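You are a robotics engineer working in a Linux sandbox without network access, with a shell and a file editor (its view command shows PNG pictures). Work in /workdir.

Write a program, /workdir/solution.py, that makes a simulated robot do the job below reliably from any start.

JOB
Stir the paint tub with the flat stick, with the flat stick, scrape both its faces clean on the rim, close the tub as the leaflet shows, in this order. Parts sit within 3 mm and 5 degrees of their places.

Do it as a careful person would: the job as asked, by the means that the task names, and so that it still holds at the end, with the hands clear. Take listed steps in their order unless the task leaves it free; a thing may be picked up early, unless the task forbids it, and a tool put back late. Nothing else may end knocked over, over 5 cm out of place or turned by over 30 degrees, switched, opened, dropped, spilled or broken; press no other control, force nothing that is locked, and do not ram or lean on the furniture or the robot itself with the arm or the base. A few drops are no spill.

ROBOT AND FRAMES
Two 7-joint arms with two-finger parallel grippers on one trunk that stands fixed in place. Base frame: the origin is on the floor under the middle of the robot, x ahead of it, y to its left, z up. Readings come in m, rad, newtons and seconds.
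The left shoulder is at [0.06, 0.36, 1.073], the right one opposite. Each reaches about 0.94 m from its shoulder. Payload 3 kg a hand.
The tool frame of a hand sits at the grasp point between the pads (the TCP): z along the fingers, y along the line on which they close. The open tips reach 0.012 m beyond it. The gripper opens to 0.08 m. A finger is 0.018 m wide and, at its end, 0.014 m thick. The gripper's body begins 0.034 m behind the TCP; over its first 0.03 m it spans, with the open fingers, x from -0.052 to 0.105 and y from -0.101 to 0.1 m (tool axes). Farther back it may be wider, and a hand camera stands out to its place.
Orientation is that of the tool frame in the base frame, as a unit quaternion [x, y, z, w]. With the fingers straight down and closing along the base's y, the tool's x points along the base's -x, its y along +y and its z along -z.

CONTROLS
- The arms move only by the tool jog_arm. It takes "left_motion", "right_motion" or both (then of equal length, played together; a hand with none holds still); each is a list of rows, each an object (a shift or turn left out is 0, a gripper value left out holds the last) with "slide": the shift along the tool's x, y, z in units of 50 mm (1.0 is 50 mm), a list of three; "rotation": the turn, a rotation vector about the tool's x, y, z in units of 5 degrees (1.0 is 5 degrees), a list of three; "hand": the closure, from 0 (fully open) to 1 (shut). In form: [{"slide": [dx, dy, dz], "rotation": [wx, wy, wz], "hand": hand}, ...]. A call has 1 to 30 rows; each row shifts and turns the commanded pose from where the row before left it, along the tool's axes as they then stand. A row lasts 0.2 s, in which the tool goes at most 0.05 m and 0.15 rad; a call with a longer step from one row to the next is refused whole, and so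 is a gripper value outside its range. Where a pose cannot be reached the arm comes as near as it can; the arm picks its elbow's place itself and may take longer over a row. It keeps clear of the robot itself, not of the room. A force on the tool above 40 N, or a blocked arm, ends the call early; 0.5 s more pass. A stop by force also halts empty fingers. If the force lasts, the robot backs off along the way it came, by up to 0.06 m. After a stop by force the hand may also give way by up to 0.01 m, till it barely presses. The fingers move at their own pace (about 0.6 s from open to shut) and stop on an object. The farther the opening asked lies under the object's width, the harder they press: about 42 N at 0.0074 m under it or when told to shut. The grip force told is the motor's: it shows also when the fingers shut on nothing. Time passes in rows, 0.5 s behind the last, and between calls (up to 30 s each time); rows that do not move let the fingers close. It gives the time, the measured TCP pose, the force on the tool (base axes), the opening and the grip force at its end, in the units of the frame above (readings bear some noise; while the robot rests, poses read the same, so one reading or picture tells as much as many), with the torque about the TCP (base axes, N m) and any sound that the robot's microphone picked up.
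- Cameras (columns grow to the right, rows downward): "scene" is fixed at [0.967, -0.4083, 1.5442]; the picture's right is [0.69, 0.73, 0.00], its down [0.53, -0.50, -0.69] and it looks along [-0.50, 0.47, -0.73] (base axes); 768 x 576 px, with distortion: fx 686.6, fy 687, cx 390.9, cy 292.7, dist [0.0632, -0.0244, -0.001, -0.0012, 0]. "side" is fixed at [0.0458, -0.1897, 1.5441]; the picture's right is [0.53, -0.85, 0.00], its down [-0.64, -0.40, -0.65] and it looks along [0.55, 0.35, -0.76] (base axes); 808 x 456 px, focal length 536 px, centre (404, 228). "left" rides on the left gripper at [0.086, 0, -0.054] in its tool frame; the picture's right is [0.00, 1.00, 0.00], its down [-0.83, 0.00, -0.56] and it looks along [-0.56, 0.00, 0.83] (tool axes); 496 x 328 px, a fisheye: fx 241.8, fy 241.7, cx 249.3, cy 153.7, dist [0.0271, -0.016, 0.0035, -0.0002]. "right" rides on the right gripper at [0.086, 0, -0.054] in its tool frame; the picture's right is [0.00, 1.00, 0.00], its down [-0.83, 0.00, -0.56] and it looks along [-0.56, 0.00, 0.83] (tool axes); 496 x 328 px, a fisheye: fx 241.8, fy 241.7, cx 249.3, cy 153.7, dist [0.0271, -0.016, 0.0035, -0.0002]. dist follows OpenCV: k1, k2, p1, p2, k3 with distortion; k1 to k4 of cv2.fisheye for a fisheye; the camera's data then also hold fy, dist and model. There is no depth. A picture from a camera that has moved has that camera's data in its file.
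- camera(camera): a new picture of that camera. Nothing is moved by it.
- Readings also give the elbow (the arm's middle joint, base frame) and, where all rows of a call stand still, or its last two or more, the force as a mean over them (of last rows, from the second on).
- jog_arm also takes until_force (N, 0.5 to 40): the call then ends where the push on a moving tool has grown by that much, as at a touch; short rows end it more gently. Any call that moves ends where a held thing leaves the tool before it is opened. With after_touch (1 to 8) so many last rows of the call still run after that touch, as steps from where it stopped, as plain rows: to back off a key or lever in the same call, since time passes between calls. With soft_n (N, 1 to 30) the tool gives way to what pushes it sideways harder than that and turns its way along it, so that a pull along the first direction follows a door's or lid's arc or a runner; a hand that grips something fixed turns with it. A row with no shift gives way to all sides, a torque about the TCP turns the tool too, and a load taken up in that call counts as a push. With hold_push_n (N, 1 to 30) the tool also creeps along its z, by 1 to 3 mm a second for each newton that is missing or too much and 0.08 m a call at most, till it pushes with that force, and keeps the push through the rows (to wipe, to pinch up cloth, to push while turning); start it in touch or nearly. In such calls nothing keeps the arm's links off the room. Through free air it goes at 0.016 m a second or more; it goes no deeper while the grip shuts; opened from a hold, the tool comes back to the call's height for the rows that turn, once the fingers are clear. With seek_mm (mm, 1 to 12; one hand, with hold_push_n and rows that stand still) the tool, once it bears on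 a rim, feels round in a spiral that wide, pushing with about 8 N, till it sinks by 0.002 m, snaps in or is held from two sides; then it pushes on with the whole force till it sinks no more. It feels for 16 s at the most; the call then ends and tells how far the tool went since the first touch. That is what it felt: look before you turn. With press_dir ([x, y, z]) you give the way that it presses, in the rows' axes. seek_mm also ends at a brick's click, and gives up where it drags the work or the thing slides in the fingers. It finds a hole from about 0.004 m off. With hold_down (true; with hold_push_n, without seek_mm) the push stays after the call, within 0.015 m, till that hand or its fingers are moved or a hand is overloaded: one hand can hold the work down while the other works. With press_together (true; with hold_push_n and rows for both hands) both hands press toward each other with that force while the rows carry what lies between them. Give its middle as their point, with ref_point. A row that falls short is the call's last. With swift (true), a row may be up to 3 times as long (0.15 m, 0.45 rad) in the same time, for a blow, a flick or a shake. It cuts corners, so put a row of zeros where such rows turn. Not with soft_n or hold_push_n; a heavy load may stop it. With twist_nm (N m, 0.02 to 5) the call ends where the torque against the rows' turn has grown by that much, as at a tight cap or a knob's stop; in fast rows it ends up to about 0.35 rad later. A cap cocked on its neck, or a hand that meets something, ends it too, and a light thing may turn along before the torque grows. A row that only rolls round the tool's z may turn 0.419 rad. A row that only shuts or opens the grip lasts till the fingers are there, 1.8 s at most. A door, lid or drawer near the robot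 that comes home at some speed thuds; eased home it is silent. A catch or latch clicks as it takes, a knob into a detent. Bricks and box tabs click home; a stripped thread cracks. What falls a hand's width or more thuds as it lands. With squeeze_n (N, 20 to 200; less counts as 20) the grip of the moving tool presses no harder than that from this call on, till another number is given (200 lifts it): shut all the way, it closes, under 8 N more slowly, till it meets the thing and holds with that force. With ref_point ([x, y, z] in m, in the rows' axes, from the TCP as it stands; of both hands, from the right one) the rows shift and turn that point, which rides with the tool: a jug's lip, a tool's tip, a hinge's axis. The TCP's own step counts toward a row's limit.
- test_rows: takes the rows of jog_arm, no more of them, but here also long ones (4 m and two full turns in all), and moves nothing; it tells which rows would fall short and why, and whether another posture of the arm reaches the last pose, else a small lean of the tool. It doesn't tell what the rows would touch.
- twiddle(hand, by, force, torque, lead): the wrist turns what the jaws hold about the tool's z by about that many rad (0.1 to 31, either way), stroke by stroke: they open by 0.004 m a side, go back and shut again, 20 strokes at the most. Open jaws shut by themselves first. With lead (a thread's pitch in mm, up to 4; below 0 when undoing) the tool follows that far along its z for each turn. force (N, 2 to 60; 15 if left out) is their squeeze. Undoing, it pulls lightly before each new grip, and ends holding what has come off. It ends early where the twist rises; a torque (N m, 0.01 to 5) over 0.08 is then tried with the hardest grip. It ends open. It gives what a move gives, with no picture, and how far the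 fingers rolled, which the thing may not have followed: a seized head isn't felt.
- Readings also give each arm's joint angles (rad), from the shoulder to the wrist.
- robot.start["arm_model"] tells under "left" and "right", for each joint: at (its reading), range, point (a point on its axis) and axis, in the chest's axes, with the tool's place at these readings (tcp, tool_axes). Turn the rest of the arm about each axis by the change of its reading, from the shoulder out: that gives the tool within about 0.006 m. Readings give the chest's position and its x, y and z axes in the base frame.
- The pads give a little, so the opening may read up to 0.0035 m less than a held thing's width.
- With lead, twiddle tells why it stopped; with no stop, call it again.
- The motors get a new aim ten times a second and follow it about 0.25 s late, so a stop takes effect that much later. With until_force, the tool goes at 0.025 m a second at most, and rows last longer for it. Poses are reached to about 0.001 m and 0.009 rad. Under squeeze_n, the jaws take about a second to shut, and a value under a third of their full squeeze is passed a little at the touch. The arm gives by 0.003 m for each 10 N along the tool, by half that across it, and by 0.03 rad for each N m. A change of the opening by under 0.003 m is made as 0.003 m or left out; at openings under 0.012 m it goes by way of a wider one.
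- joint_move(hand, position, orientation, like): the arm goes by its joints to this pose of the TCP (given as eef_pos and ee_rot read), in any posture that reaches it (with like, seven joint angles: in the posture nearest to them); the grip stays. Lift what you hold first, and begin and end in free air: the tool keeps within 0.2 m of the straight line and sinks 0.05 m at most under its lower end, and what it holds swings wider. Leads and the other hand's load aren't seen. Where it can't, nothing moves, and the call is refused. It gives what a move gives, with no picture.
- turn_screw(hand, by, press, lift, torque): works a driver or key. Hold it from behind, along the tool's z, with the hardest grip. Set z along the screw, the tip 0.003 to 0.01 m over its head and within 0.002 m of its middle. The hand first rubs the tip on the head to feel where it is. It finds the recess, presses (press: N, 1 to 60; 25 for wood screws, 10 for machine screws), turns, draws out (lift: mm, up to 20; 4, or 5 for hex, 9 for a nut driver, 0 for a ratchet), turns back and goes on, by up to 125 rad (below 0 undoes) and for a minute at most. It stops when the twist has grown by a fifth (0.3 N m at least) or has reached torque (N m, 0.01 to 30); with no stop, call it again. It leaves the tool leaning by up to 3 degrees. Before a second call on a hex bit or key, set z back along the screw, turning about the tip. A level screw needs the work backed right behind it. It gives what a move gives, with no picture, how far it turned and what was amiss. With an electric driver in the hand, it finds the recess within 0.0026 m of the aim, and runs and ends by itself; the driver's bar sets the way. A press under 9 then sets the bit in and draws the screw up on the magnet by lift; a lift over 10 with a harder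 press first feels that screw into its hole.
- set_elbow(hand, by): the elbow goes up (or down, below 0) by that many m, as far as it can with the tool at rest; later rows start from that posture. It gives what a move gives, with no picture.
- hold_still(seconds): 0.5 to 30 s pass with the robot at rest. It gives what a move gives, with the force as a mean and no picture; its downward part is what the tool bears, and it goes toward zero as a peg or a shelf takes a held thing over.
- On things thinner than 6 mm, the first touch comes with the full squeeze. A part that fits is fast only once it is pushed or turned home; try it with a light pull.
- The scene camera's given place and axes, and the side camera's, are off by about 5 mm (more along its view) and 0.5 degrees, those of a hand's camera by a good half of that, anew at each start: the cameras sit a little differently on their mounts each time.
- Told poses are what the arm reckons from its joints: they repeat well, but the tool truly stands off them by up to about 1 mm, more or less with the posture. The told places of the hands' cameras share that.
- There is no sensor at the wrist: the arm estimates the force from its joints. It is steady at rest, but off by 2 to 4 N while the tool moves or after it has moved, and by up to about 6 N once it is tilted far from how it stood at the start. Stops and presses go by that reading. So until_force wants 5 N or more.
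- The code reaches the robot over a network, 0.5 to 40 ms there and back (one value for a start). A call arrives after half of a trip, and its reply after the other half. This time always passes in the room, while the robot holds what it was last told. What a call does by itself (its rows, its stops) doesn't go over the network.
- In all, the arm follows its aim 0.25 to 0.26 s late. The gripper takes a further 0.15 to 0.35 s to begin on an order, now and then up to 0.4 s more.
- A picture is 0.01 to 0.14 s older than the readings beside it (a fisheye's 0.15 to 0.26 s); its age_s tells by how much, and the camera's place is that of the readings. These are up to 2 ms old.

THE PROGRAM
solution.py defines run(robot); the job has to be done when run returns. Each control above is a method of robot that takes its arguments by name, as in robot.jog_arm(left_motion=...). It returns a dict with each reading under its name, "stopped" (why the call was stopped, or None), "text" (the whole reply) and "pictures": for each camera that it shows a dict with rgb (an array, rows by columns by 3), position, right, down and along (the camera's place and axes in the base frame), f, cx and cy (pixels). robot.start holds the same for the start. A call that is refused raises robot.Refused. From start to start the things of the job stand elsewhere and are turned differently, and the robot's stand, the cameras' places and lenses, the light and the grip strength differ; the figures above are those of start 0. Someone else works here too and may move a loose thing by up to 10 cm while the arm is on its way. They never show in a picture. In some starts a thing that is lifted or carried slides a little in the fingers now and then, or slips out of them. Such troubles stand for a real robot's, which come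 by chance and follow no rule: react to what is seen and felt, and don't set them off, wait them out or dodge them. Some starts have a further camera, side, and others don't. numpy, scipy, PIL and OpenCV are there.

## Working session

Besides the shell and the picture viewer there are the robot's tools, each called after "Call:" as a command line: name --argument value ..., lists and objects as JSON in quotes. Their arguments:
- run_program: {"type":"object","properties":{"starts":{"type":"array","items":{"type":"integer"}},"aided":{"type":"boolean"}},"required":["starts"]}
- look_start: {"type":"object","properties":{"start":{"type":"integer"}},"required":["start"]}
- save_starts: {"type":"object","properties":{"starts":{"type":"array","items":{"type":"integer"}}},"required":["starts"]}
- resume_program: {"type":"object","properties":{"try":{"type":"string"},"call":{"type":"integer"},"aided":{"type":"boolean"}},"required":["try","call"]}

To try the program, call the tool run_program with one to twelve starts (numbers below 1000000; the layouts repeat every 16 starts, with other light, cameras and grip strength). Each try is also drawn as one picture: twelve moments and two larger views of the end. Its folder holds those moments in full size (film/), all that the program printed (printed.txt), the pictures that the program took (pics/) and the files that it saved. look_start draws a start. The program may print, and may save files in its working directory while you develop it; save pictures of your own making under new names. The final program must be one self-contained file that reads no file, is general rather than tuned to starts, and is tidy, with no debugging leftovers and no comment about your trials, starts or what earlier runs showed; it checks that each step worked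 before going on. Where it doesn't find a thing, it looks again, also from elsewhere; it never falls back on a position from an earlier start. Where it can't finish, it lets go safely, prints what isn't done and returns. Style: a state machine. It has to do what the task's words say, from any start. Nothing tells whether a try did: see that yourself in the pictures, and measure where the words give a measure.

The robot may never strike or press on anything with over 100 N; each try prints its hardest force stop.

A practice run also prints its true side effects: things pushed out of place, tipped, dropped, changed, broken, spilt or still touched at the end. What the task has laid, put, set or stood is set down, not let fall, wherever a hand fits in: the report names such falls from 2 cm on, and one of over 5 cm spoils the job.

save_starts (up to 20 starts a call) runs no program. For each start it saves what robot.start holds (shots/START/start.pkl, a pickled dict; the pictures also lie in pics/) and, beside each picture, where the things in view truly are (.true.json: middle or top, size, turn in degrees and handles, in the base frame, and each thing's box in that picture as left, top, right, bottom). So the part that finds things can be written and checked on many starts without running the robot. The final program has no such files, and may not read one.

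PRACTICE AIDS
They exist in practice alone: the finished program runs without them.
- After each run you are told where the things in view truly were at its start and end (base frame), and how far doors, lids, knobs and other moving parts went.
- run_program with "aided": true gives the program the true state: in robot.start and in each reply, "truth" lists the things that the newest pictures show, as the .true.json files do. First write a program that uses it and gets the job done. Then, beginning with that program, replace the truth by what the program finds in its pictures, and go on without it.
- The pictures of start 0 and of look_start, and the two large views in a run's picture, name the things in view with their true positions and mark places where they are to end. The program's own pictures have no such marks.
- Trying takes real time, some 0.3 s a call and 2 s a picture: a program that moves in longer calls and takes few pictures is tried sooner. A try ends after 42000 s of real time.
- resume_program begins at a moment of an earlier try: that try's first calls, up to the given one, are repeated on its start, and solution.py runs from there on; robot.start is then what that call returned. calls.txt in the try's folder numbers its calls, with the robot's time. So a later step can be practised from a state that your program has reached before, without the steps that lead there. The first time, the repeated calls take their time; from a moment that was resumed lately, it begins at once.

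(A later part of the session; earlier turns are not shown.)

```bash
cd /workdir && cat src/60_fit.py src/70_plan.py
```

```text
# ---------------------------------------------------------------- matching outlines to pictures

# How far a pose may be off: shifts (m) and turns (rad) along and about the axes that go with it; 0 is fixed.
Give = namedtuple("Give", "axes pivot spread")


def size_of(name):
    kind = kind_of(name)
    return max(SLABS[kind][1].max() / 2 if kind in SLABS else 0, PROFILES[kind][:, 1].max() if kind in PROFILES else 0)


def edge_peaks(view, points, tangents, reach):
    """The edges near points of an outline: their offsets across it (px) and their clearness, from 0 to 1."""
    across, along = view.pixel_steps(points, tangents)
    steps = np.arange(-reach - 1, reach + 1.1, 0.5)
    probes = points[:, None, None] + steps[:, None, None] * across[:, None, None] + np.outer([-1, 0, 1], [1, 1, 1]) * along[:, None, None]
    colours = view.sample(view.rgb, probes).mean(2)
    change = np.linalg.norm(colours[:, 2:] - colours[:, :-2], axis=-1)
    before, here, after = change[:, :-2], change[:, 1:-1], change[:, 2:]
    offsets = steps[2:-2] + 0.25 * (before - after) / np.minimum(before - 2 * here + after, -1e-6)
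    noise = 6 + 0.03 * colours[:, 2:-2].sum(-1)
    peak = (here >= before) & (here > after)
    return np.where(peak, offsets, 99), peak * here ** 2 / (here ** 2 + noise ** 2), across


def lever(points, across, give):
    """How far (px) points move across their outline for each shift and turn of the pose."""
    gradient = across / (across ** 2).sum(-1, keepdims=True)
    return np.hstack([gradient @ give.axes, np.cross(points - give.pivot, gradient) @ give.axes])


def moved(T, give, change):
    turn = rot(give.axes @ change[3:])
    return pose(give.pivot + turn @ (T[:3, 3] - give.pivot) + give.axes @ change[:3], turn @ T[:3, :3])


def refine(world, views, poses, gives, cameras=(), reaches=(5, 3, 2)):
    """Moves things (poses and gives by name), and the listed hands' cameras, till outlines lie on the edges seen."""
    poses, names = dict(poses), list(poses)
    spread = np.concatenate([gives[name].spread for name in names] + [[0.003] * 3 + [0.006] * 3] * len(cameras))
    total = np.zeros(len(spread))
    for reach in reaches:
        rows = []
        for view, (k, name) in itertools.product(views, enumerate(names)):
            spacing = max(2.5 * norm(poses[name][:3, 3] - view.eye) / view.focal[0], size_of(name) / 16)
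            points, tangents, seen = (a[0] for a in outline(name, poses[name][None], view.eye, spacing))
            seen &= world.in_sight(view, points, name)
            if seen.any():
                offsets, clearness, across = edge_peaks(view, points[seen], tangents[seen], reach)
                J = np.zeros((len(offsets), len(spread)))
                J[:, 6 * k:6 * k + 6] = lever(points[seen], across, gives[name])
                if view.hand in cameras:
                    c = 6 * (len(names) + cameras.index(view.hand))
                    J[:, c:c + 6] = -lever(points[seen], across, Give(view.pose[:3, :3], view.eye, None))
                rows.append((J * spread, offsets, clearness))
        if not rows:
            break
        J, offsets, clearness = (np.vstack(parts) for parts in zip(*rows))
        change, each = np.zeros(len(spread)), np.arange(len(J))
        for width in reach * np.array([0.7, 0.7, 0.5, 0.5, 0.35, 0.35]):
            merit = clearness ** 2 * np.exp(-0.5 * ((offsets - (J @ change)[:, None]) / width) ** 2)
            best = merit.argmax(1)
            weighted = J.T * merit[each, best]
            change = np.linalg.solve(weighted @ J + np.eye(len(spread)), weighted @ offsets[each, best] - total)
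        total += change
        changes = (change * spread).reshape(-1, 6)
        for name, step in zip(names, changes):
            poses[name] = moved(poses[name], gives[name], step)
        for hand, step in zip(cameras, changes[len(names):]):
            hand.camera_error = hand.camera_error @ pose(step[:3], rot(step[3:]))
    return poses


def match(world, views, name, poses, blur=1.0):
    """For each pose of a thing: how well (up to 1) the views show edges along its outline, and how much of it."""
    merit, shown = np.zeros(len(poses)), np.zeros(len(poses))
    for view in views:
        points, tangents, own = outline(name, poses, view.eye, size_of(name) / (3 if len(poses) > 20 else 8))
        seen = own & world.in_sight(view, points, name)
        if seen.any():
            image = cv2.GaussianBlur(view.tone, (0, 0), 0.7 * blur)
            across, along = (((view.sample(image, points[seen] + 1.2 * blur * step)
                               - view.sample(image, points[seen] - 1.2 * blur * step)) ** 2).sum(-1)
                             for step in view.pixel_steps(points[seen], tangents[seen]))
            value = np.zeros(seen.shape)
            value[seen] = (across - along) / (across + along + 0.012)
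            merit += value.sum(1) / own.sum(1)
            shown += seen.sum(1) / own.sum(1)
    return merit / (shown + 0.1), shown


# ---------------------------------------------------------------- choosing grasps and ways

Part = namedtuple("Part", "grip width seat entry clicks skew")
# grip: height of the grasp over the part's foot; width: across it; seat: height of the foot over the tub's
# floor once fitted; entry: how far over the seat the part can first touch; skew: how far the jaws may stand
# askew to fetch it, lying, out of a tight spot. In the order of the leaflet.
PARTS = {
    "lid": Part(0.027, 0.035, 0.072, 0.009, True, 0.0),
    "ring": Part(0.0132, 0.048, 0.0825, 0.031, False, 0.0),
    "sieve": Part(0.034, 0.03, 0.091, 0.023, False, 20 * DEG),
    "spout": Part(0.0135, 0.041, 0.101, 0.013, True, 31 * DEG),
    "cap": Part(0.0145, 0.017, 0.137, 0.016, True, 90 * DEG),
}
JAW_ROOM = 0.014
BACK = pose([0, 0, -0.05])
LIFT = 0.07 * Z
STICK_GRIP, STICK_OPENING = 0.182, 0.036
STIR_RADIUS, STIR_CLEARANCE = 0.026, 0.01
SCRAPE_LEAN, SCRAPE_RADIUS, LONG_STROKE, SHORT_STROKE = 42 * DEG, 0.049, 0.09, 0.052

Take = namedtuple("Take", "cost hand grasp opening posture")


def square_grasp(name, lean):
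    """The tool, in the part's frame, when it holds the part by its sides at this lean from its axis."""
    return frame(PARTS[name].grip * Z, -Z, Y) @ spin(np.multiply.outer(lean, Y))


def rate_grasps(hand, name, places, G, opening, bias):
    """A Take for each pair of a place of the part and a tool pose, which is raised till the fingers clear the table."""
    opening = np.broadcast_to(opening, len(G))
    rise = np.maximum(0.0015 - World.gap_to_table(place_balls(G, finger_balls(opening))), 0)
    up = Z - G[:, :3, 1] * G[:, 2:3, 1]
    G = shifted(G, up * (rise / np.maximum(up[:, 2], 0.1))[:, None])
    local = inv(places) @ G
    palm = place_balls(local, HAND_BALLS)
    fits = (distance_to(name, pose(), palm[..., :3]) - palm[..., 3]).min(1) > 0.004
    sound = np.flatnonzero(fits & (rise < 0.009) & (G[:, 2, 2] < -0.5) & (np.abs(G[:, 2, 1]) < 0.45))
    bias = bias + 4 * np.abs(G[:, 2, 1])
    cost, q = np.full(len(G), np.inf), np.zeros((len(G), 7))
    if len(sound):
        ways = np.stack([G @ BACK, G, shifted(G, LIFT)], 1)[sound]
        cost[sound], q[sound] = hand.rate(ways, opening[sound], bias=bias[sound])
    return [Take(c, hand, *rest) for c, *rest in zip(cost, local, opening, q)]


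def cheapest(takes):
    return min((take for take in takes if take and np.isfinite(take.cost)), key=lambda take: take.cost, default=None)


def turned(P, step):
    """The pose P turned all round the vertical through its origin."""
    return np.array([pose(P[:3, 3], rot(Z * a * DEG) @ P[:3, :3]) for a in range(0, 360, step)])


def seat_of(world, name):
    return pose(world.things["tub"][:3, 3] + PARTS[name].seat * Z)


def plan_placing(hand, name, places, in_hand, touching=()):
    """For each place: the cost and the posture for bringing the held part there and leaving it."""
    T = places @ inv(in_hand)
    ways = np.stack([shifted(T, LIFT), shifted(T, 0.002 * Z), T @ BACK], 1)
    return hand.rate(ways, PARTS[name].width + JAW_ROOM, touching)


def plan_fitting(hand, name, in_hand):
    """Cost, pose of the part and posture for bringing the held part to its seat."""
    places = turned(seat_of(hand.world, name), 15)
    cost, q = plan_placing(hand, name, places, in_hand, ("tub", *PARTS))
    best = cost.argmin()
    return cost[best], places[best], q[best]


def plan_direct(hands, name, places):
    """For each place of the part: the best grasp from which it can be fitted, or None."""
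    tilt = angle(places[0][:3, 2], Z)
    leans = [a for a in np.arange(-90, 91, 10) * DEG if abs(abs(a) - tilt) < 61 * DEG]
    options = [[] for _ in places]
    for hand in hands:
        after = {a: plan_fitting(hand, name, inv(square_grasp(name, a)))[0] + 0.8 * a ** 2 for a in leans}
        grid = [(i, a, turn) for i in range(len(places)) for a in leans if np.isfinite(after[a])
                for turn in np.arange(0, 360, 15) * DEG]
        if grid:
            index, lean, turn = map(np.array, zip(*grid))
            G = places[index] @ spin(np.outer(turn, Z)) @ square_grasp(name, lean)
            bias = np.array([after[a] for a in lean])
            for i, take in zip(index, rate_grasps(hand, name, places[index], G, PARTS[name].width + JAW_ROOM, bias)):
                options[i].append(take)
    return [cheapest(found) for found in options]


def loose_takes(hands, name, P):
    """Grasps, square or askew, that are good enough to carry the part to another place on the table."""
    part = PARTS[name]
    yaw, roll, lean, along = (a.ravel() for a in np.meshgrid(
        np.arange(0, 360, 10) * DEG, np.arange(-24, 25, 8) * DEG, np.arange(-50, 51, 10) * DEG, [-0.004, 0, 0.004]))
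    R = (rot(np.outer(yaw + yaw_of(P), Z)) @ frame(0 * Z, -Z, Y)[:3, :3]
         @ rot(np.outer(roll, X)) @ rot(np.outer(lean, Y)))
    skew = np.arcsin(np.minimum(np.abs(R[:, :, 1] @ P[:3, 2]), 1))
    keep = skew <= part.skew + 1e-3
    G = pose(P[:3, 3] + np.outer(part.grip + along, P[:3, 2]), R)[keep]
    opening = part.width + JAW_ROOM + 0.006 * np.sin(skew[keep]) + 0.004 * np.sin(2 * skew[keep])
    bias = 1.5 * np.sin(2 * skew[keep]) + 0.4 * lean[keep] ** 2 + 40 * np.abs(along[keep])
    takes = [take for hand in hands for take in rate_grasps(hand, name, P, G, opening, bias)]
    return sorted((take for take in takes if np.isfinite(take.cost)), key=lambda take: take.cost)


def free_spots(world):
    """Roomy places on the table; whatever lies between two things that stood on it is on it too."""
    spots = np.unique(np.round([a + s * (b - a) for a, b in itertools.combinations(world.footholds, 2)
                                for s in np.linspace(0, 1, 7)], 2), axis=0)
    room = np.minimum(world.gap_to_things(np.array([[[x, y, TABLE + 0.03, 0.0]] for x, y in spots])), 0.1)
    chosen = []
    for k in np.argsort(0.25 * np.maximum(spots[:, 0] - 0.6, 0) - room):
        if room[k] > 0.04 and len(chosen) < 6 and all(norm(spots[k] - spot) > 0.07 for spot in chosen):
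            chosen.append(spots[k])
    return chosen


def handy_places(world, hands, name, P):
    """Places on the table from which the part, now lying as at P, can be taken and fitted; with their costs."""
    tilt, height = RESTS[name][0] if P[2, 2] < 0.9 else (0.0, 0.0)
    places = [Q for x, y in free_spots(world) for Q in turned(pose([x, y, TABLE + height], rot(Y * tilt)), 30)]
    takes = plan_direct(hands, name, np.array(places)) if places else []
    return sorted([(take.cost, Q) for take, Q in zip(takes, places) if take], key=lambda item: item[0])[:30]


def plan_laying(hand, name, in_hand, handy):
    """Cost, pose of the part and posture for laying the held part down at one of the handy places."""
    if not handy:
        return np.inf, None, None
    after, places = map(np.array, zip(*handy))
    cost, q = plan_placing(hand, name, places, in_hand)
    best = (cost + after).argmin()
    return cost[best] + after[best], places[best], q[best]


def plan_take(world, hands, name, P):
    """The best grasp of a part, and handy places for it if it has to be laid down and taken anew."""
    direct = plan_direct(hands, name, P[None])[0]
    if direct and direct.cost < 3:
        return direct, None
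    handy, staged = handy_places(world, hands, name, P), None
    for take in loose_takes(hands, name, P)[:60]:
        if staged is None or take.cost + 2 < staged.cost:
            laying = plan_laying(take.hand, name, inv(take.grasp), handy)[0]
            staged = cheapest([staged, take._replace(cost=take.cost + laying + 1.5)])
    best = cheapest([direct, staged])
    if best is None:
        raise Trouble(f"no hand can take the {name} where it lies")
    return best, (handy if best is staged else None)


def upright(point, yaw):
    return pose(point, rot(Z * yaw))


def out_of_vessel(world, S):
    """Poses of the stick from where it leans at S up the middle of its vessel and clear of the rim."""
    vessel = min(("glass", "tub"), key=lambda name: norm((world.things[name] - S)[:2, 3]))
    floor = world.things[vessel][:3, 3]
    raised = upright([*floor[:2], S[2, 3] + 0.02], yaw_of(S))
    return [S, shifted(between(S, raised, 0.15), 0.002 * Z), raised, upright([*floor[:2], TABLE + 0.118], yaw_of(S))]


def over_tub(world, yaw, height=0.112):
    return upright(world.things["tub"][:3, 3] + height * Z, yaw)


def swing(A, B, yaws):
    """Upright poses from A to B while the stick turns from the first yaw to the second."""
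    return [upright(A[:3, 3] + s * (B[:3, 3] - A[:3, 3]), yaws[0] + s * (yaws[1] - yaws[0]))
            for s in np.linspace(0, 1, 6)[1:]]


def stir_circle(world, yaw, count):
    middle = over_tub(world, yaw, STIR_CLEARANCE)
    return [shifted(middle, STIR_RADIUS * heading(2 * math.pi * k / count)) for k in range(count)]


def stroke(world, yaw, face, length):
    """Poses of the stick for one scrape: into the tub, near the rim, against it, drawn up past its tip, and away."""
    R = rot(Z * yaw) @ rot(-X * face * SCRAPE_LEAN)
    outward = face * heading(yaw + math.pi / 2)
    rim = world.things["tub"][:3, 3] + TUB_HEIGHT * Z

    def on_rim(radius, above_tip):
        return pose(rim + radius * outward - above_tip * R[:, 2], R)

    return [on_rim(0.012, 0.01), on_rim(SCRAPE_RADIUS - 0.011, length), on_rim(SCRAPE_RADIUS, length),
            on_rim(SCRAPE_RADIUS, -0.006), shifted(on_rim(0.02, -0.006), 0.015 * Z)]


def plan_stick_work(hand, in_hand, lead, posture, face):
    """The cost and the stick's yaw for stirring (face 0) or for scraping a face (1, -1) after the poses in lead."""
    world, start = hand.world, yaw_of(lead[-1])
    yaws = start + np.arange(-240, 241, 20) * DEG
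    ways = np.array([[*lead, *swing(lead[-1], over_tub(world, 0), (start, yaw)),
                      *(stroke(world, yaw, face, LONG_STROKE)[1:4] if face else stir_circle(world, yaw, 4))]
                     for yaw in yaws]) @ inv(in_hand)
    cost = hand.rate(ways, 0.002, start=posture)[0] + 0.1 * np.abs(yaws - start)
    return cost.min(), yaws[cost.argmin()]


def plan_stick(world, hands, S):
    """The best grasp of the stick's top by its faces, with all the work that follows in mind."""
    lead, best = out_of_vessel(world, S), None
    for lean in np.array([0, 15, 30, 45, 60]) * DEG:
        local = np.array([frame(STICK_GRIP * Z, -Z, side * Y) @ spin(Y * way) for side in (1, -1)
                          for way in {lean, -lean}])
        ways = np.array([[S @ g @ BACK, *(np.array(lead) @ g)] for g in local])
        for hand in hands:
            for cost, q, g in zip(*hand.rate(ways, STICK_OPENING), local):
                for face in (1, -1, 0):
                    if np.isfinite(cost):
                        cost += plan_stick_work(hand, inv(g), lead, q, face)[0] / 2
                best = cheapest([best, Take(cost + 0.8 * lean ** 2, hand, g, STICK_OPENING, q)])
        if best and best.cost < 0.6 + 0.8 * (lean + 15 * DEG) ** 2:
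            break
    if best is None:
        raise Trouble("no hand can work the stick from where it stands")
    return best
```

```bash
cd /workdir && cat src/80_job.py
```

```text
# ---------------------------------------------------------------- the job

STICK_STEPS = ("stir the paint", "scrape the stick", "put the stick back")
STIR_TURNS = 14
TRIES_A_STEP = 6


class Job:
    """The state machine. Each state is a method that gives the next state, or None at the end."""

    def __init__(self, robot):
        self.world = World()
        readings = dict(robot.start)
        self.hands = [Hand(robot, side, self.world, readings) for side in ("left", "right")]
        self.hands[0].other, self.hands[1].other = self.hands[::-1]
        self.sight = Sight(self.world, self.hands)
        self.todo = [*STICK_STEPS, *PARTS]
        self.hand = self.hands[0]
        self.handy = None
        self.stick_in_glass = None
        self.tries = 0

    def run(self):
        state = self.survey
        while state:
            try:
                state = state()
            except Trouble as trouble:
                print(trouble)
                self.tries += 1
                state = self.recover if self.tries < TRIES_A_STEP else self.give_up

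    def done(self):
        self.todo.pop(0)
        self.tries = 0
        return self.decide

    # -- states: choosing

    def survey(self):
        for hand in self.hands:
            hand.park()
        self.sight.survey()
        return self.decide

    def decide(self):
        if not self.todo:
            return self.finish
        step = self.todo[0]
        if step in PARTS:
            return self.take_part if not self.hand.load else self.lay_part if self.handy else self.fit_part
        if not self.hand.load:
            return self.take_stick
        return (self.stir, self.scrape, self.put_stick_back)[STICK_STEPS.index(step)]

    # -- states: the stick

    def take_stick(self):
        self.sight.inspect("stick")
        S = self.world.things["stick"]
        with self.world.without("stick"):
            take = plan_stick(self.world, self.hands, S)
        self.grasp("stick", take, 0.002)
        hand, S = self.hand, self.hand.pose @ self.hand.in_hand
        self.stick_in_glass = self.stick_in_glass or (S, self.world.things["glass"][:3, 3])
        self.carry(*out_of_vessel(self.world, S)[1:], step=0.012)
        return self.decide

    def stir(self):
        yaw = self.bring_stick_over_tub(0)
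        middle, circle = over_tub(self.world, yaw, STIR_CLEARANCE), stir_circle(self.world, yaw, 14)
        if self.hand.feel(middle @ inv(self.hand.in_hand), 8, 0.005):
            raise Trouble("the stick met something on its way into the paint")
        self.carry(*circle * STIR_TURNS, middle, step=0.03)
        self.carry(over_tub(self.world, yaw), step=0.012)
        if self.sight.paint_streaky(self.hand):
            raise Trouble("the paint is not even yet")
        return self.done()

    def scrape(self):
        for face, length in ((1, LONG_STROKE), (-1, LONG_STROKE), (1, SHORT_STROKE), (-1, SHORT_STROKE)):
            yaw = self.bring_stick_over_tub(face)
            inside, near, against, past, away = stroke(self.world, yaw, face, length)
            self.carry(inside, near, step=0.012)
            self.carry(against, past, away, step=0.006)
            self.carry(over_tub(self.world, yaw))
        if self.sight.stick_wet(self.hand):
            raise Trouble("the stick is not clean yet")
        return self.done()

    def put_stick_back(self):
        hand, (S, glass) = self.hand, self.stick_in_glass
        self.sight.inspect("glass")
        way = out_of_vessel(self.world, shifted(S, self.world.things["glass"][:3, 3] - glass))[::-1]
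        now = hand.pose @ hand.in_hand
        self.carry(*swing(now, way[0], (self.stick_yaw, self.stick_yaw_at_glass)))
        self.sight.check_held(hand)
        if hand.feel(way[1] @ inv(hand.in_hand), 7, 0.005):
            raise Trouble("the stick met something on its way into the glass")
        self.carry(way[2], step=0.005)
        self.release(STICK_OPENING)
        self.sight.check_released(hand, "stick")
        return self.done()

    # -- states: the parts

    def take_part(self):
        name = self.todo[0]
        self.sight.inspect(name)
        P = self.world.things[name]
        with self.world.without(name):
            take, self.handy = plan_take(self.world, self.hands, name, P)
        self.grasp(name, take, PARTS[name].width)
        self.hand.glide(shifted(self.hand.pose, LIFT), step=0.015)
        return self.decide

    def lay_part(self):
        hand, name = self.hand, self.hand.load
        cost, place, posture = plan_laying(hand, name, hand.in_hand, self.handy)
        if not np.isfinite(cost):
            raise Trouble(f"no place to lay the {name} down")
        hand.travel(shifted(place @ inv(hand.in_hand), LIFT), posture)
        self.carry(shifted(place, 0.015 * Z), step=0.015)
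        hand.feel(shifted(place @ inv(hand.in_hand), -0.002 * Z), 5, 0.002)
        self.release(hand.grip + JAW_ROOM)
        self.handy = None
        self.tries += 0.5
        return self.decide

    def fit_part(self):
        hand, name = self.hand, self.hand.load
        part = PARTS[name]
        self.sight.check_held(hand)
        cost, seat, posture = plan_fitting(hand, name, hand.in_hand)
        if not np.isfinite(cost):
            self.handy = handy_places(self.world, self.hands, name, hand.pose @ hand.in_hand)
            return self.lay_part
        hand.travel(shifted(seat @ inv(hand.in_hand), LIFT), posture)
        for _ in range(2):
            self.sight.check_held(hand)
            seat[:3, 3] = self.sight.find_seat(hand, name)
            self.carry(shifted(seat, (part.entry + 0.006) * Z), step=0.012)
        goal = seat @ inv(hand.in_hand)
        hand.settle(shifted(goal, (part.entry + 0.006) * Z))
        self.lower(goal)
        if part.clicks and not self.press():
            raise Trouble(f"the {name} did not click")
        self.release(hand.grip + JAW_ROOM)
        self.sight.check_released(hand, name)
        return self.done()

    # -- states: trouble and the end

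    def recover(self):
        hand = self.hand
        if hand.load and not hand.holds():
            hand.load = self.handy = None
        hand.aim = hand.pose
        if hand.load:
            low = (hand.pose @ hand.in_hand)[2, 3]
            hand.glide(shifted(hand.pose, max(TABLE + (0.118 if hand.load == "stick" else 0.16) - low, 0) * Z), step=0.012)
            return self.decide
        hand.jaws(max(hand.opening, hand.width + JAW_ROOM))
        hand.glide(hand.pose @ BACK)
        hand.call("hold_still", seconds=3)
        return self.survey

    def finish(self):
        for hand in self.hands:
            hand.park()
        print("The paint is stirred, the stick is scraped and the tub is closed.")

    def give_up(self):
        print("Not done:", ", ".join(step if step in STICK_STEPS else f"fit the {step}" for step in self.todo))

    # -- shared moves

    def carry(self, *places, step=0.025):
        """Moves the held thing through these poses."""
        self.hand.glide(*(np.array(places) @ inv(self.hand.in_hand)), step=step)

    def grasp(self, name, take, width):
        hand = self.hand = take.hand
        planned = self.world.things[name]
        hand.other.park()
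        hand.jaws(take.opening)
        hand.travel(planned @ take.grasp @ BACK, take.posture)
        for standoff in (pose([0, 0, -0.025]), pose()):
            self.sight.find_again(hand, name)
            distance, turn = apart(planned, self.world.things[name])
            if distance > 0.008 or turn > 15 * DEG:
                raise Trouble(f"the {name} is not where it was")
            G = self.world.things[name] @ take.grasp
            if hand.feel(G @ standoff, 8, 0.005):
                raise Trouble(f"the {hand.side} hand met something on its way to the {name}")
        hand.settle(G)
        hand.jaws(0)
        if not 0.4 * width < hand.width < width + 0.012:
            hand.jaws(take.opening)
            raise Trouble(f"the {hand.side} hand did not get the {name}")
        P = self.world.things.pop(name)
        hand.load, hand.grip, hand.opening, hand.in_hand = name, hand.width, hand.width, inv(hand.pose) @ P
        if name == "stick":
            self.stick_yaw = self.stick_yaw_at_glass = yaw_of(P)

    def release(self, opening):
        hand = self.hand
        self.world.things[hand.load] = hand.pose @ hand.in_hand
        hand.load = None
        hand.jaws(opening)
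        hand.glide(hand.aim @ BACK, step=0.012)

    def bring_stick_over_tub(self, face):
        hand = self.hand
        self.sight.check_held(hand)
        now = hand.pose @ hand.in_hand
        cost, yaw = plan_stick_work(hand, hand.in_hand, [now], hand.joints, face)
        if not np.isfinite(cost):
            raise Trouble("the stick cannot be worked from this grasp")
        self.carry(*swing(now, over_tub(self.world, 0), (yaw_of(now), yaw)))
        self.stick_yaw += yaw - yaw_of(now)
        return yaw

    def lower(self, goal):
        """Lets the held part down onto its seat, feeling for the way in where it comes to rest too high."""
        hand = self.hand
        deep = shifted(hand.aim, (goal[2, 3] - hand.pose[2, 3] - 0.003) * Z)
        hand.feel(deep, 8, 0.003)
        if hand.pose[2, 3] - goal[2, 3] > 0.003:
            down = hand.aim[:3, :3].T @ -Z
            hand.jog([{}] * 5, hold_push_n=8, seek_mm=4, press_dir=down.tolist())
            hand.aim = hand.pose
            hand.feel(shifted(hand.pose, (goal[2, 3] - hand.pose[2, 3] - 0.003) * Z), 8, 0.003)
        if hand.pose[2, 3] - goal[2, 3] > 0.003:
            raise Trouble(f"the {hand.load} does not go down to its seat")

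    def press(self):
        """Pushes the held part straight down, harder and harder, till it clicks. Tells whether it did."""
        hand = self.hand
        unloaded = hand.read("force")[2]
        for _ in range(9):
            clicked = "heard" in hand.send([shifted(hand.aim, -0.003 * Z)], 0.0015)["text"]
            if clicked or hand.read("force")[2] - unloaded > 30:
                break
        hand.send([shifted(hand.pose, -0.001 * Z)], 0.004)
        return clicked


def run(robot):
    Job(robot).run()
```

```bash
cd /workdir && for f in dev/sight_aided.py dev/aid.py dev/rec.py dev/common.py dev/log.py dev/mka.sh dev/last.sh dev/t3.py; do echo "#### $f"; cat $f; done; cat my/truth.txt | head -40; ls runs; ls runs/016_start20
```

```text
#### dev/sight_aided.py
import pickle, time as _time
REC=[]
class Sight:
    def __init__(self,world,hands):
        self.world,self.hands=world,hands; self.robot=hands[0].robot; self.truth={}; self.surveyed=False
        self.note(self.robot.start)
    def note(self,rep):
        for t in rep['truth']:
            if t['name']=='leaflet':
                if t['centre'][0]<0.9: self.truth['leaflet']=true_pose(t)
            elif t['name'] in NAMES: self.truth[NAMES[t['name']]]=true_pose(t)
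    def shot(self,hand,tag):
        rep=self.robot.camera(camera=hand.side); self.note(rep); pic=dict(rep['pictures'][hand.side])
        pic['png']=cv2.imencode('.png',pic.pop('rgb')[:,:,::-1])[1].tobytes()
        REC.append(dict(tag=tag,side=hand.side,pic=pic,tool=hand.pose,width=hand.width,load=hand.load,in_hand=hand.in_hand,truth=dict(self.truth),seen=[NAMES.get(t['name'],t['name']) for t in rep['truth']],time=hand.readings['time_s']))
    def observe(self,hand,target,eyes,tag,bias=0.0,rolls=range(0,360,30)):
        goals=np.array([frame(e,target-e,-Z+0.01*X)@spin(Z*r*DEG)@inv(hand.mount) for e in eyes for r in rolls])
        i=hand.go(goals,np.repeat(np.broadcast_to(bias,len(eyes)),len(rolls)))
        if i is None: print('   no view',tag); return None
        self.shot(hand,tag); return i//len(rolls)
    def absorb(self):
        for k,v in self.truth.items():
            if k=='leaflet': self.world.leaflet=v
            elif all(h.load!=k for h in self.hands):
                old=self.world.things.get(k)
                if k in('spout','cap') and old is not None and abs(v[2,2])<0.9 and abs(old[2,2])<0.9:
                    mid=STACKS[k][-1][1]/2*Z[None]; d=apply(v,mid)[0]-apply(old,mid)[0]
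                    if norm(d)<0.02:
                        u=heading(yaw_of(old))*math.sqrt(1-v[2,2]**2)+Z*v[2,2]; v=levelled(frame(apply(v,mid)[0]-u*mid[0,2],u))
                    else: print('   MOVED',k,d)
                elif old is not None and norm((v-old)[:3,3])>0.004: print('   MOVED',k,(v-old)[:3,3])
                self.world.things[k]=v
    def survey(self):
        L,R=self.hands
        for hand,eye,target in ((L,(0.42,0.10),(0.45,0.16)),(L,(0.68,0.10),(0.75,0.13)),(R,(0.66,-0.17),(0.73,-0.06)),(R,(0.42,-0.14),(0.45,-0.05))):
            self.observe(hand,np.array([*target,TABLE]),[np.array([*eye,1.17])],'high')
        self.note(self.robot.camera(camera='scene')); self.absorb()
        if self.surveyed: return
        self.surveyed=True; c=self.world.things['tub'][:3,3]; self.world.wall=c[1]+0.58
        self.world.footholds=[T[:2,3] for T in self.world.things.values()]
        az=np.arange(0,360,15)*DEG
        for hand in (R,L):
            used=[]
            for k in range(4):
                bias=sum((4*np.exp(-(np.angle(np.exp(1j*(az-u)))/0.9)**2) for u in used),0*az)
                i=self.observe(hand,c+0.03*Z,[c+0.16*heading(a)+0.26*Z for a in az],'tub',bias,rolls=(180,))
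                if i is not None: used.append(az[i])
            print('   tub views',hand.side,np.round(np.array(used)/DEG))
        self.absorb()
    def inspect(self,name):
        held=[h for h in self.hands if h.load]
        if held: self.shot(held[0],'inspect '+name); self.absorb(); return
        self.note(self.robot.camera(camera='scene')); self.absorb(); P=self.world.things[name]; az=np.arange(0,360,15)*DEG
        if name=='stick':
            c=apply(P,0.12*Z[None])[0]; used=[]
            for k in range(2):
                bias=sum((6*np.cos(az-u)**2 for u in used),0*az)
                i=self.observe(self.hands[0],c,[c+0.17*heading(a)+0.15*Z for a in az],'inspect stick',bias,rolls=(180,150,210))
                if i is not None: used.append(az[i])
        elif name=='cap':
            c=apply(P,0.01*Z[None])[0]; hand=self.hands[int(c[1]<0.03)]
            self.observe(hand,c,[c+0.1*heading(a)+0.11*Z for a in az],'inspect cap',4*np.sin(az-yaw_of(P))**2,rolls=(180,150,210))
        self.absorb()
    def find_again(self,hand,name):
        self.shot(hand,'again '+name); old=self.world.things[name]; self.absorb()
    def check_held(self,hand):
        self.shot(hand,'held '+hand.load)
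        if hand.load in REC[-1]['seen']:
            P=self.truth[hand.load]; was=hand.pose@hand.in_hand
            mid=(0.182 if hand.load=='stick' else 0.012)*Z[None]
            d=apply(P,mid)[0]-apply(was,mid)[0]; a=angle(P[:3,2],was[:3,2])
            if hand.load in('spout','cap'):
                mid=STACKS[hand.load][-1][1]/2*Z[None]; d=apply(P,mid)[0]-apply(was,mid)[0]; a=abs(angle(P[:3,2],Z)-angle(was[:3,2],Z))
                if norm(d)>0.002 or a>2*DEG: print('   HELD off',hand.load,hand.pose[:3,:3].T@d*1000,round(a/DEG,1)); hand.in_hand=inv(hand.pose)@shifted(was,d)
            elif norm(d)>0.002 or a>2*DEG:
                print('   HELD off',hand.load,hand.pose[:3,:3].T@d*1000,round(a/DEG,1))
                hand.in_hand=inv(hand.pose)@frame(P[:3,3],P[:3,2],was[:3,1])
    def find_seat(self,hand,name): 
        self.world.things['tub']=self.truth['tub']; return seat_of(self.world,name)[:3,3]
    def check_released(self,hand,name):
        self.shot(hand,'released '+name); self.absorb(); T=self.truth[name]; print('   released',name,T[:3,3]-(self.truth['glass'][:3,3] if name=='stick' else seat_of(self.world,name)[:3,3]),round(angle(T[:3,2],Z)/DEG))
    def paint_streaky(self,hand): self.shot(hand,'paint'); return False
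    def stick_wet(self,hand):
        S=hand.pose@hand.in_hand; c=apply(S,0.06*Z[None])[0]; other=hand.other
        for face in (1,-1):
            az=yaw_of(S)+face*math.pi/2+np.arange(-50,51,10)*DEG
            goals=np.array([frame(e,c-e,-Z)@spin(Z*r*DEG)@inv(other.mount) for e in [c+0.27*heading(a)+0.12*Z for a in az] for r in (180,150,210)])
            i=other.go(goals)
            if i is not None: self.shot(other,'face %d'%face)
        other.park(); return False
#### dev/aid.py
np.set_printoptions(precision=4,suppress=True,linewidth=200)
NAMES={'flat stick':'stick','paint tub':'tub','purple ring':'ring','sieve':'sieve','tub lid':'lid','spout':'spout','spout cap':'cap','yellow ring':'yellow ring','green ring':'green ring','drip glass':'glass'}
def true_pose(t):
    c=np.array(t['centre']); yaw=t['yaw']*DEG; tilt=t['tilt']*DEG
    if t['name']=='flat stick':
        u=-heading(yaw)*math.cos(tilt)+Z*math.sin(tilt)
        return frame(c-0.1*u,u,-heading(yaw))
    if t['name']=='leaflet':
        R=rot(Z*yaw); return pose(np.array([c[0],c[1],TABLE])-R[:,1]*0.0965,R)
    u=heading(yaw)*math.sin(tilt)+Z*math.cos(tilt)
    return levelled(frame(c-u*t['size'][2]/2,u))
def absorb(world,rep):
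    for t in rep['truth']:
        if t['name']=='leaflet':
            if t['centre'][0]<0.9: world.leaflet=true_pose(t)
        elif t['name'] in NAMES: world.things[NAMES[t['name']]]=true_pose(t)
def setup(robot):
    w=World(); rd=dict(robot.start)
    if 'arm_model' not in robot.start: robot.start['arm_model']=ARM_MODEL
    L=Hand(robot,'left',w,rd); R=Hand(robot,'right',w,rd); L.other=R; R.other=L
    absorb(w,robot.start)
    return w,L,R
def st(h,tag=''):
    l=h.readings; k=h.side
    print(tag,'t',l['time_s'],'p',h.pose[:3,3],'F',l[k+'_force'],'M',l[k+'_moment'],'w',h.width,'g',l[k+'_grasp_force'],'stop',l['stopped'], [x for x in l['text'].split('\n') if not x.startswith(('left_','right_','time_s','chest','left joints','right joints'))])
def tr(robot,*names,cam='scene'):
    rep=robot.camera(camera=cam)
    for t in rep['truth']:
        if NAMES.get(t['name']) in names: print('     TRUE',t['name'],t['centre'],t['yaw'],t['tilt'],t['foot_top_z'])
    return rep
MOUNT=frame([0.086,0,-0.054],np.array([-0.56,0,0.83]),np.array([-0.83,0,-0.56]))
def observe(h,target,dist,az,el):
    d=heading(az*DEG)*math.cos(el*DEG)+Z*math.sin(el*DEG)
    best=None
    for roll in (0,180,90,-90):
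        C=frame(np.array(target)+d*dist,-d,Z)@spin(Z*roll*DEG); T=C@inv(MOUNT)
        if h.world.gap(place_balls(T,np.vstack([HAND_BALLS,finger_balls(h.opening)])))<0.015: continue
        q,room=h.follow(T[None,None])
        if room[0]>0:
            h.travel(T,q[0]); return h.look()
    print('no view',target,dist,az,el)
ARM_MODEL= {'left': {'at': [0.06929, -0.33144, 0.11711, 2.3651, 0.04259, 1.10444, 0.16109], 'range': [[-2.86234, 2.86234], [-1.72788, 1.72788], [-2.86234, 2.86234], [0.10472, 3.03687], [-2.86234, 2.86234], [-0.57596, 3.12414], [-3.64774, 2.07694]], 'point': [[0.06, 0.36, 0.0], [0.06, 0.36, 0.0], [-0.0426, 0.3671, 0.2988], [0.0341, 0.3521, 0.3255], [0.4088, 0.2877, 0.2271], [0.4088, 0.2877, 0.2271], [0.4958, 0.2736, 0.1202]], 'axis': [[0.0, 0.0, -1.0], [0.0692, 0.9976, 0.0], [0.3246, -0.0225, -0.9456], [0.1789, 0.9831, 0.038], [-0.8824, 0.1433, 0.4482], [0.1603, 0.9871, 0.0], [-0.0015, 0.0003, 1.0]], 'slides': [False, False, False, False, False, False, False], 'tcp': [0.496, 0.2736, 0.0202], 'tool_axes': [[-1.0, -0.0001, -0.0015], [-0.0001, 1.0, -0.0003], [0.0015, -0.0003, -1.0]]}, 'right': {'at': [0.25936, -0.05009, 0.08936, 1.9703, 0.00471, 1.22086, 0.34697], 'range': [[-2.86234, 2.86234], [-1.72788, 1.72788], [-2.86234, 2.86234], [0.10472, 3.03687], [-2.86234, 2.86234], [-0.57596, 3.12414], [-3.64774, 2.07694]], 'point': [[0.06, -0.36, 0.0], [0.06, -0.36, 0.0], [0.0447, -0.3641, 0.3156], [0.1221, -0.3359, 0.3197], [0.4879, -0.2033, 0.2657], [0.4879, -0.2033, 0.2657], [0.5707, -0.1734, 0.1588]], 'axis': [[0.0, 0.0, 1.0], [-0.2564, 0.9666, 0.0], [-0.0485, -0.0129, 0.9987], [-0.3415, 0.9399, -0.0045], [0.8836, 0.3194, -0.3424], [-0.3399, 0.9405, 0.0], [0.0003, 0.0002, -1.0]], 'slides': [False, False, False, False, False, False, False], 'tcp': [0.5707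, -0.1733, 0.0588], 'tool_axes': [[-1.0, 0.0001, -0.0003], [0.0001, 1.0, 0.0002], [0.0003, 0.0002, -1.0]]}}
#### dev/rec.py
exec(open('/workdir/dev/common.py').read())
def load(start,run=None):
    d=sorted(x for x in glob.glob(f'/workdir/runs/{"*" if run is None else "%03d"%run}_start{start}') if os.path.exists(x+'/rec.pkl'))[-1]; R=pickle.load(open(d+'/rec.pkl','rb'))
    for r in R: r['pic']['rgb']=cv2.imdecode(np.frombuffer(r['pic']['png'],np.uint8),1)[:,:,::-1]
    return R
def sheet(ims,labels,cols=4,scale=1.0,out='/workdir/my/m.png'):
    ims=[cv2.resize(np.ascontiguousarray(i),None,fx=scale,fy=scale,interpolation=cv2.INTER_CUBIC if scale>1 else cv2.INTER_AREA) for i in ims]
    h=max(i.shape[0] for i in ims); w=max(i.shape[1] for i in ims); rows=(len(ims)+cols-1)//cols
    M=np.zeros((rows*h,cols*w,3),np.uint8)
    for k,(im,l) in enumerate(zip(ims,labels)):
        cv2.putText(im,str(l),(4,14),0,0.45,(0,255,0),1); M[k//cols*h:k//cols*h+im.shape[0],k%cols*w:k%cols*w+im.shape[1]]=im
    cv2.imwrite(out,M)
def show(rs,cols=4,scale=1.0): sheet([r['pic']['rgb'][:,:,::-1].copy() for r in rs],[r['tag'] for r in rs],cols,scale)
def tagged(R,*tags): return [r for r in R if r['tag'].startswith(tags)]
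class FH:
    def __init__(s,side): s.side=side; s.camera_error=pose()
def views_of(R):
    H={k:FH(k) for k in('left','right')}
    for r in R:
        h=H[r['side']]; h.pose=r['tool']; h.width=r['width']; r['v']=View(r['pic'],h)
    return H
def draw(w,v,poses,k=2,centre=None,size=None,out=400,mask=False):
    if centre is None: M=np.array([[1/k,0,-.5+.5/k],[0,1/k,-.5+.5/k]]); shape=(496*k,328*k)
    else:
        u=v.project(centre); s=size/norm(centre-v.eye)*242; M=np.array([[2*s/out,0,u[0]-s],[0,2*s/out,u[1]-s]]); shape=(out,out)
    im=cv2.warpAffine(bgr(v),M,shape,flags=cv2.INTER_CUBIC|cv2.WARP_INVERSE_MAP)
    if centre is not None: im=(255*(im/max(np.percentile(im,98),1)).clip(0,1)**0.8).astype(np.uint8)
    for n,T in poses.items():
        p,t,seen=(a[0] for a in outline(n,T[None],v.eye,size_of(n)/(10 if centre is not None else 6))); vis=w.in_sight(v,p,n)
        for q,a,b in zip((v.project(p)-M[:,2])/M[0,0],seen,vis):
            if a and np.abs(q).max()<5000: cv2.circle(im,(int(q[0]*16),int(q[1]*16)),16,(0,255,0) if b else (0,0,255),-1,cv2.LINE_AA,4)
    return im
def resting_give(name,T):
    if name=='stick': return Give(np.eye(3),middle_of(name,T),np.array([.01,.01,.002,.1,.1,.2]))
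    return Give(np.eye(3),T[:3,3] if name=='leaflet' else middle_of(name,T),np.array([.01,.01,0,0,0,0.3 if name in('tub','leaflet') or T[2,2]<.9 else 0]))
#### dev/common.py
import sys,pickle,glob,json,os,time
for f in sorted(glob.glob('/workdir/src/[0-9]*.py')): exec(compile(open(f).read(),f,'exec'))
def start(i): return pickle.load(open(f'/workdir/shots/{i}/start.pkl','rb'))
def true(i):
    d={}
    for f in glob.glob(f'/workdir/shots/{i}/pics/*.true.json'):
        for t in json.load(open(f))['things']: d[t['name']]=t
    return d
def loadpic(f):
    j=json.load(open(f[:-4]+'.json')); j['rgb']=cv2.imread(f)[:,:,::-1]; return j
def bgr(v): return np.ascontiguousarray(np.clip(v.rgb[:,:,::-1],0,255)).astype(np.uint8)
np.set_printoptions(precision=4,suppress=True,linewidth=200)
#### dev/log.py
import pickle as _pickle, traceback as _tb, time as _t
def _wrap(name):
    f=getattr(Job,name)
    def g(self,*a,**k):
        print('>',name,self.todo[:1],'t',self.hand.readings['time_s']); return f(self,*a,**k)
    setattr(Job,name,g)
for _n in ('survey','take_stick','stir','scrape','put_stick_back','take_part','lay_part','fit_part','recover','finish','give_up'): _wrap(_n)
_grasp=Job.grasp
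def _g(self,name,take,width):
    G=self.world.things[name]@take.grasp
    print('   take',take.hand.side,'cost %.2f'%take.cost,'lean',round(math.atan2(take.grasp[2,0],-take.grasp[2,2])/DEG),'skew',round(math.asin(min(1,abs(take.grasp[2,1])))/DEG),'roll',round(math.asin(G[2,1])/DEG),'staged' if self.handy else '')
    _grasp(self,name,take,width); print('   width',self.hand.width,'grip',self.hand.read('grasp_force'))
Job.grasp=_g
_call=Hand.call
def _c(self,control,**a):
    r=_call(self,control,**a)
    extra=[x for x in r['text'].split('\n') if x and not x.startswith(('left_','right_','time_s','chest','left joints','right joints'))]
    if r['stopped'] or extra: print('      %s t %.1f'%(self.side[0],r['time_s']),self.pose[:3,3],'F',self.read('force'),'w',self.width,str(r['stopped'])[:50] if r['stopped'] else '',[e[:110] for e in extra if not (r['stopped'] and r['stopped'] in e)] or '')
    return r
Hand.call=_c
_run=run
def run(robot):
    try: _run(robot)
    except Exception: print(_tb.format_exc())
    finally: _pickle.dump(REC,open('rec.pkl','wb'))
#### dev/mka.sh
#!/bin/bash
cd /workdir; cat src/[1-5]*.py src/70*.py dev/aid.py dev/sight_aided.py src/80*.py dev/log.py "$@" > solution.py
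#### dev/last.sh
#!/bin/bash
cut -c1-190 $(ls -d /workdir/runs/* | tail -1)/printed.txt | sed 's/ stop None//; s/M \[[^]]*\] //' | head -${1:-90}
#### dev/t3.py
exec(open('/workdir/dev/common.py').read()); exec(open('/workdir/dev/aid.py').read())
class Rb: pass
def offline(i):
    r=Rb(); r.start=start(i); tt=true(i); 
    r.start['truth']=list(tt.values())
    w,L,R=setup(r); w.leaflet=true_pose([t for f in glob.glob(f'/workdir/shots/{i}/pics/*.true.json') for t in json.load(open(f))['things'] if t['name']=='leaflet' and t['centre'][0]<0.9][0])
    c=w.things['tub'][:3,3]
    w.things.setdefault('green ring',pose([c[0]-.225,c[1]+.035,.74])); w.things.setdefault('yellow ring',pose([c[0]-.185,c[1]+.115,.74]))
    S=w.things['stick']; w.things.setdefault('glass',pose([*(S[:2,3]+0.028*S[:2,2]),.74]))
    w.footholds=[T[:2,3] for T in w.things.values()]
    w.wall=c[1]+0.58
    return w,L,R
def lean_of(g): return round(math.atan2(g[2,0],-g[2,2])/DEG)
if __name__=='__main__':
  for i in map(int,sys.argv[1:]):
    w,L,R=offline(i); t=time.time(); out=f'{i}: '
    S=w.things['stick']
    try:
        with w.without('stick'):
            k=plan_stick(w,(L,R),S); y={f:plan_stick_work(k.hand,inv(k.grasp),out_of_vessel(w,S),k.posture,f)[1] for f in (1,-1,0)}
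        out+=f"stick {k.hand.side[0]} {k.cost:.2f} l{lean_of(k.grasp)} y{[round((v-yaw_of(S))/DEG) for v in y.values()]} "
    except Trouble as e: out+=f'STICK FAIL '
    out+=f'({time.time()-t:.0f}s) '
    for name in PARTS:
        P=w.things[name]
        try:
            with w.without(name): k,handy=plan_take(w,(L,R),name,P)
            out+=f"| {name} {k.hand.side[0]} {k.cost:.2f} l{lean_of(k.grasp)} {'STAGED skew %.0f roll %.0f'%(math.asin(min(abs(k.grasp[2,1]),1))/DEG,math.asin((P@k.grasp)[2,1])/DEG) if handy else ''}"
        except Trouble as e: out+=f'| {name} FAIL'
        w.things[name]=seat_of(w,name)
    print(out,f'({time.time()-t:.0f}s)',flush=True)
drip glass
   0 [0.685, 0.072, 0.79] [0.048, 0.048, 0.1] 10.0 0 [0.74, 0.84] 
   1 [0.61, 0.14, 0.79] [0.048, 0.048, 0.1] 1.0 0 [0.74, 0.84] 
   3 [0.672, 0.007, 0.79] [0.048, 0.048, 0.1] -32.0 0 [0.74, 0.84] 
   4 [0.793, 0.104, 0.79] [0.048, 0.048, 0.1] 1.0 0 [0.74, 0.84] 
   5 [0.646, -0.062, 0.79] [0.048, 0.048, 0.1] -3.0 0 [0.74, 0.84] 
   6 [0.787, 0.049, 0.79] [0.048, 0.048, 0.1] 6.0 0 [0.74, 0.84] 
   7 [0.68, 0.054, 0.79] [0.048, 0.048, 0.1] 29.0 0 [0.74, 0.84] 
   8 [0.781, 0.212, 0.79] [0.048, 0.048, 0.1] 20.0 0 [0.74, 0.84] 
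   9 [0.667, 0.109, 0.79] [0.048, 0.048, 0.1] -15.0 0 [0.74, 0.84] 
   10 [0.648, 0.177, 0.79] [0.048, 0.048, 0.1] -37.0 0 [0.74, 0.84] 
   11 [0.694, 0.089, 0.79] [0.048, 0.048, 0.1] 26.0 0 [0.74, 0.84] 
   12 [0.531, 0.138, 0.79] [0.048, 0.048, 0.1] 1.0 0 [0.74, 0.84] 
   14 [0.785, -0.031, 0.79] [0.048, 0.048, 0.1] -16.0 0 [0.74, 0.84] 
   15 [0.77, 0.043, 0.79] [0.048, 0.048, 0.1] -10.0 0 [0.74, 0.84] 
flat stick
   0 [0.682, 0.089, 0.849] [0.2, 0.025, 0.002] -80.0 76 [0.752, 0.946] 
   1 [0.61, 0.157, 0.849] [0.2, 0.025, 0.002] -89.0 76 [0.752, 0.946] 
   2 [0.797, 0.105, 0.849] [0.2, 0.025, 0.002] -73.0 76 [0.752, 0.946] 
   3 [0.681, 0.022, 0.849] [0.2, 0.025, 0.002] -122.0 76 [0.752, 0.946] 
   4 [0.793, 0.121, 0.849] [0.2, 0.025, 0.002] -89.0 76 [0.752, 0.946] 
   5 [0.647, -0.044, 0.849] [0.2, 0.025, 0.002] -93.0 76 [0.752, 0.946] 
   6 [0.785, 0.066, 0.849] [0.2, 0.025, 0.002] -84.0 76 [0.752, 0.946] 
   7 [0.672, 0.07, 0.849] [0.2, 0.025, 0.002] -61.0 76 [0.752, 0.946] 
   8 [0.775, 0.229, 0.849] [0.2, 0.025, 0.002] -70.0 76 [0.752, 0.946] 
   9 [0.671, 0.126, 0.849] [0.2, 0.025, 0.002] -105.0 76 [0.752, 0.946] 
   10 [0.658, 0.191, 0.849] [0.2, 0.025, 0.002] -127.0 76 [0.752, 0.946] 
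   11 [0.687, 0.104, 0.849] [0.2, 0.025, 0.002] -64.0 76 [0.752, 0.946] 
   12 [0.531, 0.155, 0.849] [0.2, 0.025, 0.002] -89.0 76 [0.752, 0.946] 
   13 [0.832, 0.144, 0.849] [0.2, 0.025, 0.002] -123.0 76 [0.752, 0.946] 
   14 [0.789, -0.014, 0.849] [0.2, 0.025, 0.002] -106.0 76 [0.752, 0.946] 
   15 [0.773, 0.061, 0.849] [0.2, 0.025, 0.002] -100.0 76 [0.752, 0.946] 
green ring
   0 [0.335, 0.053, 0.746] [0.048, 0.048, 0.013] 0.0 0 [0.74, 0.753] 
   2 [0.435, 0.103, 0.746] [0.048, 0.048, 0.013] 0.0 0 [0.74, 0.753] 
   4 [0.385, 0.153, 0.746] [0.048, 0.048, 0.013] 0.0 0 [0.74, 0.753] 
   6 [0.385, 0.053, 0.746] [0.048, 0.048, 0.013] 0.0 0 [0.74, 0.753] 
   7 [0.335, 0.153, 0.746] [0.048, 0.048, 0.013] 0.0 0 [0.74, 0.753] 
   8 [0.435, 0.153, 0.746] [0.048, 0.048, 0.013] 0.0 0 [0.74, 0.753] 
   14 [0.385, 0.053, 0.746] [0.048, 0.048, 0.013] 0.0 0 [0.74, 0.753] 
002_start11
003_start6
004_start6
005_start9
006_start9
007_start9
008_start9
009_start1
010_start9
011_start9
012_start9
013_start9
014_start0
015_start16
016_start17
016_start18
016_start19
016_start20
016_start21
016_start22
calls.txt
film
film.png
pics
printed.txt
rec.pkl
solution.py
```

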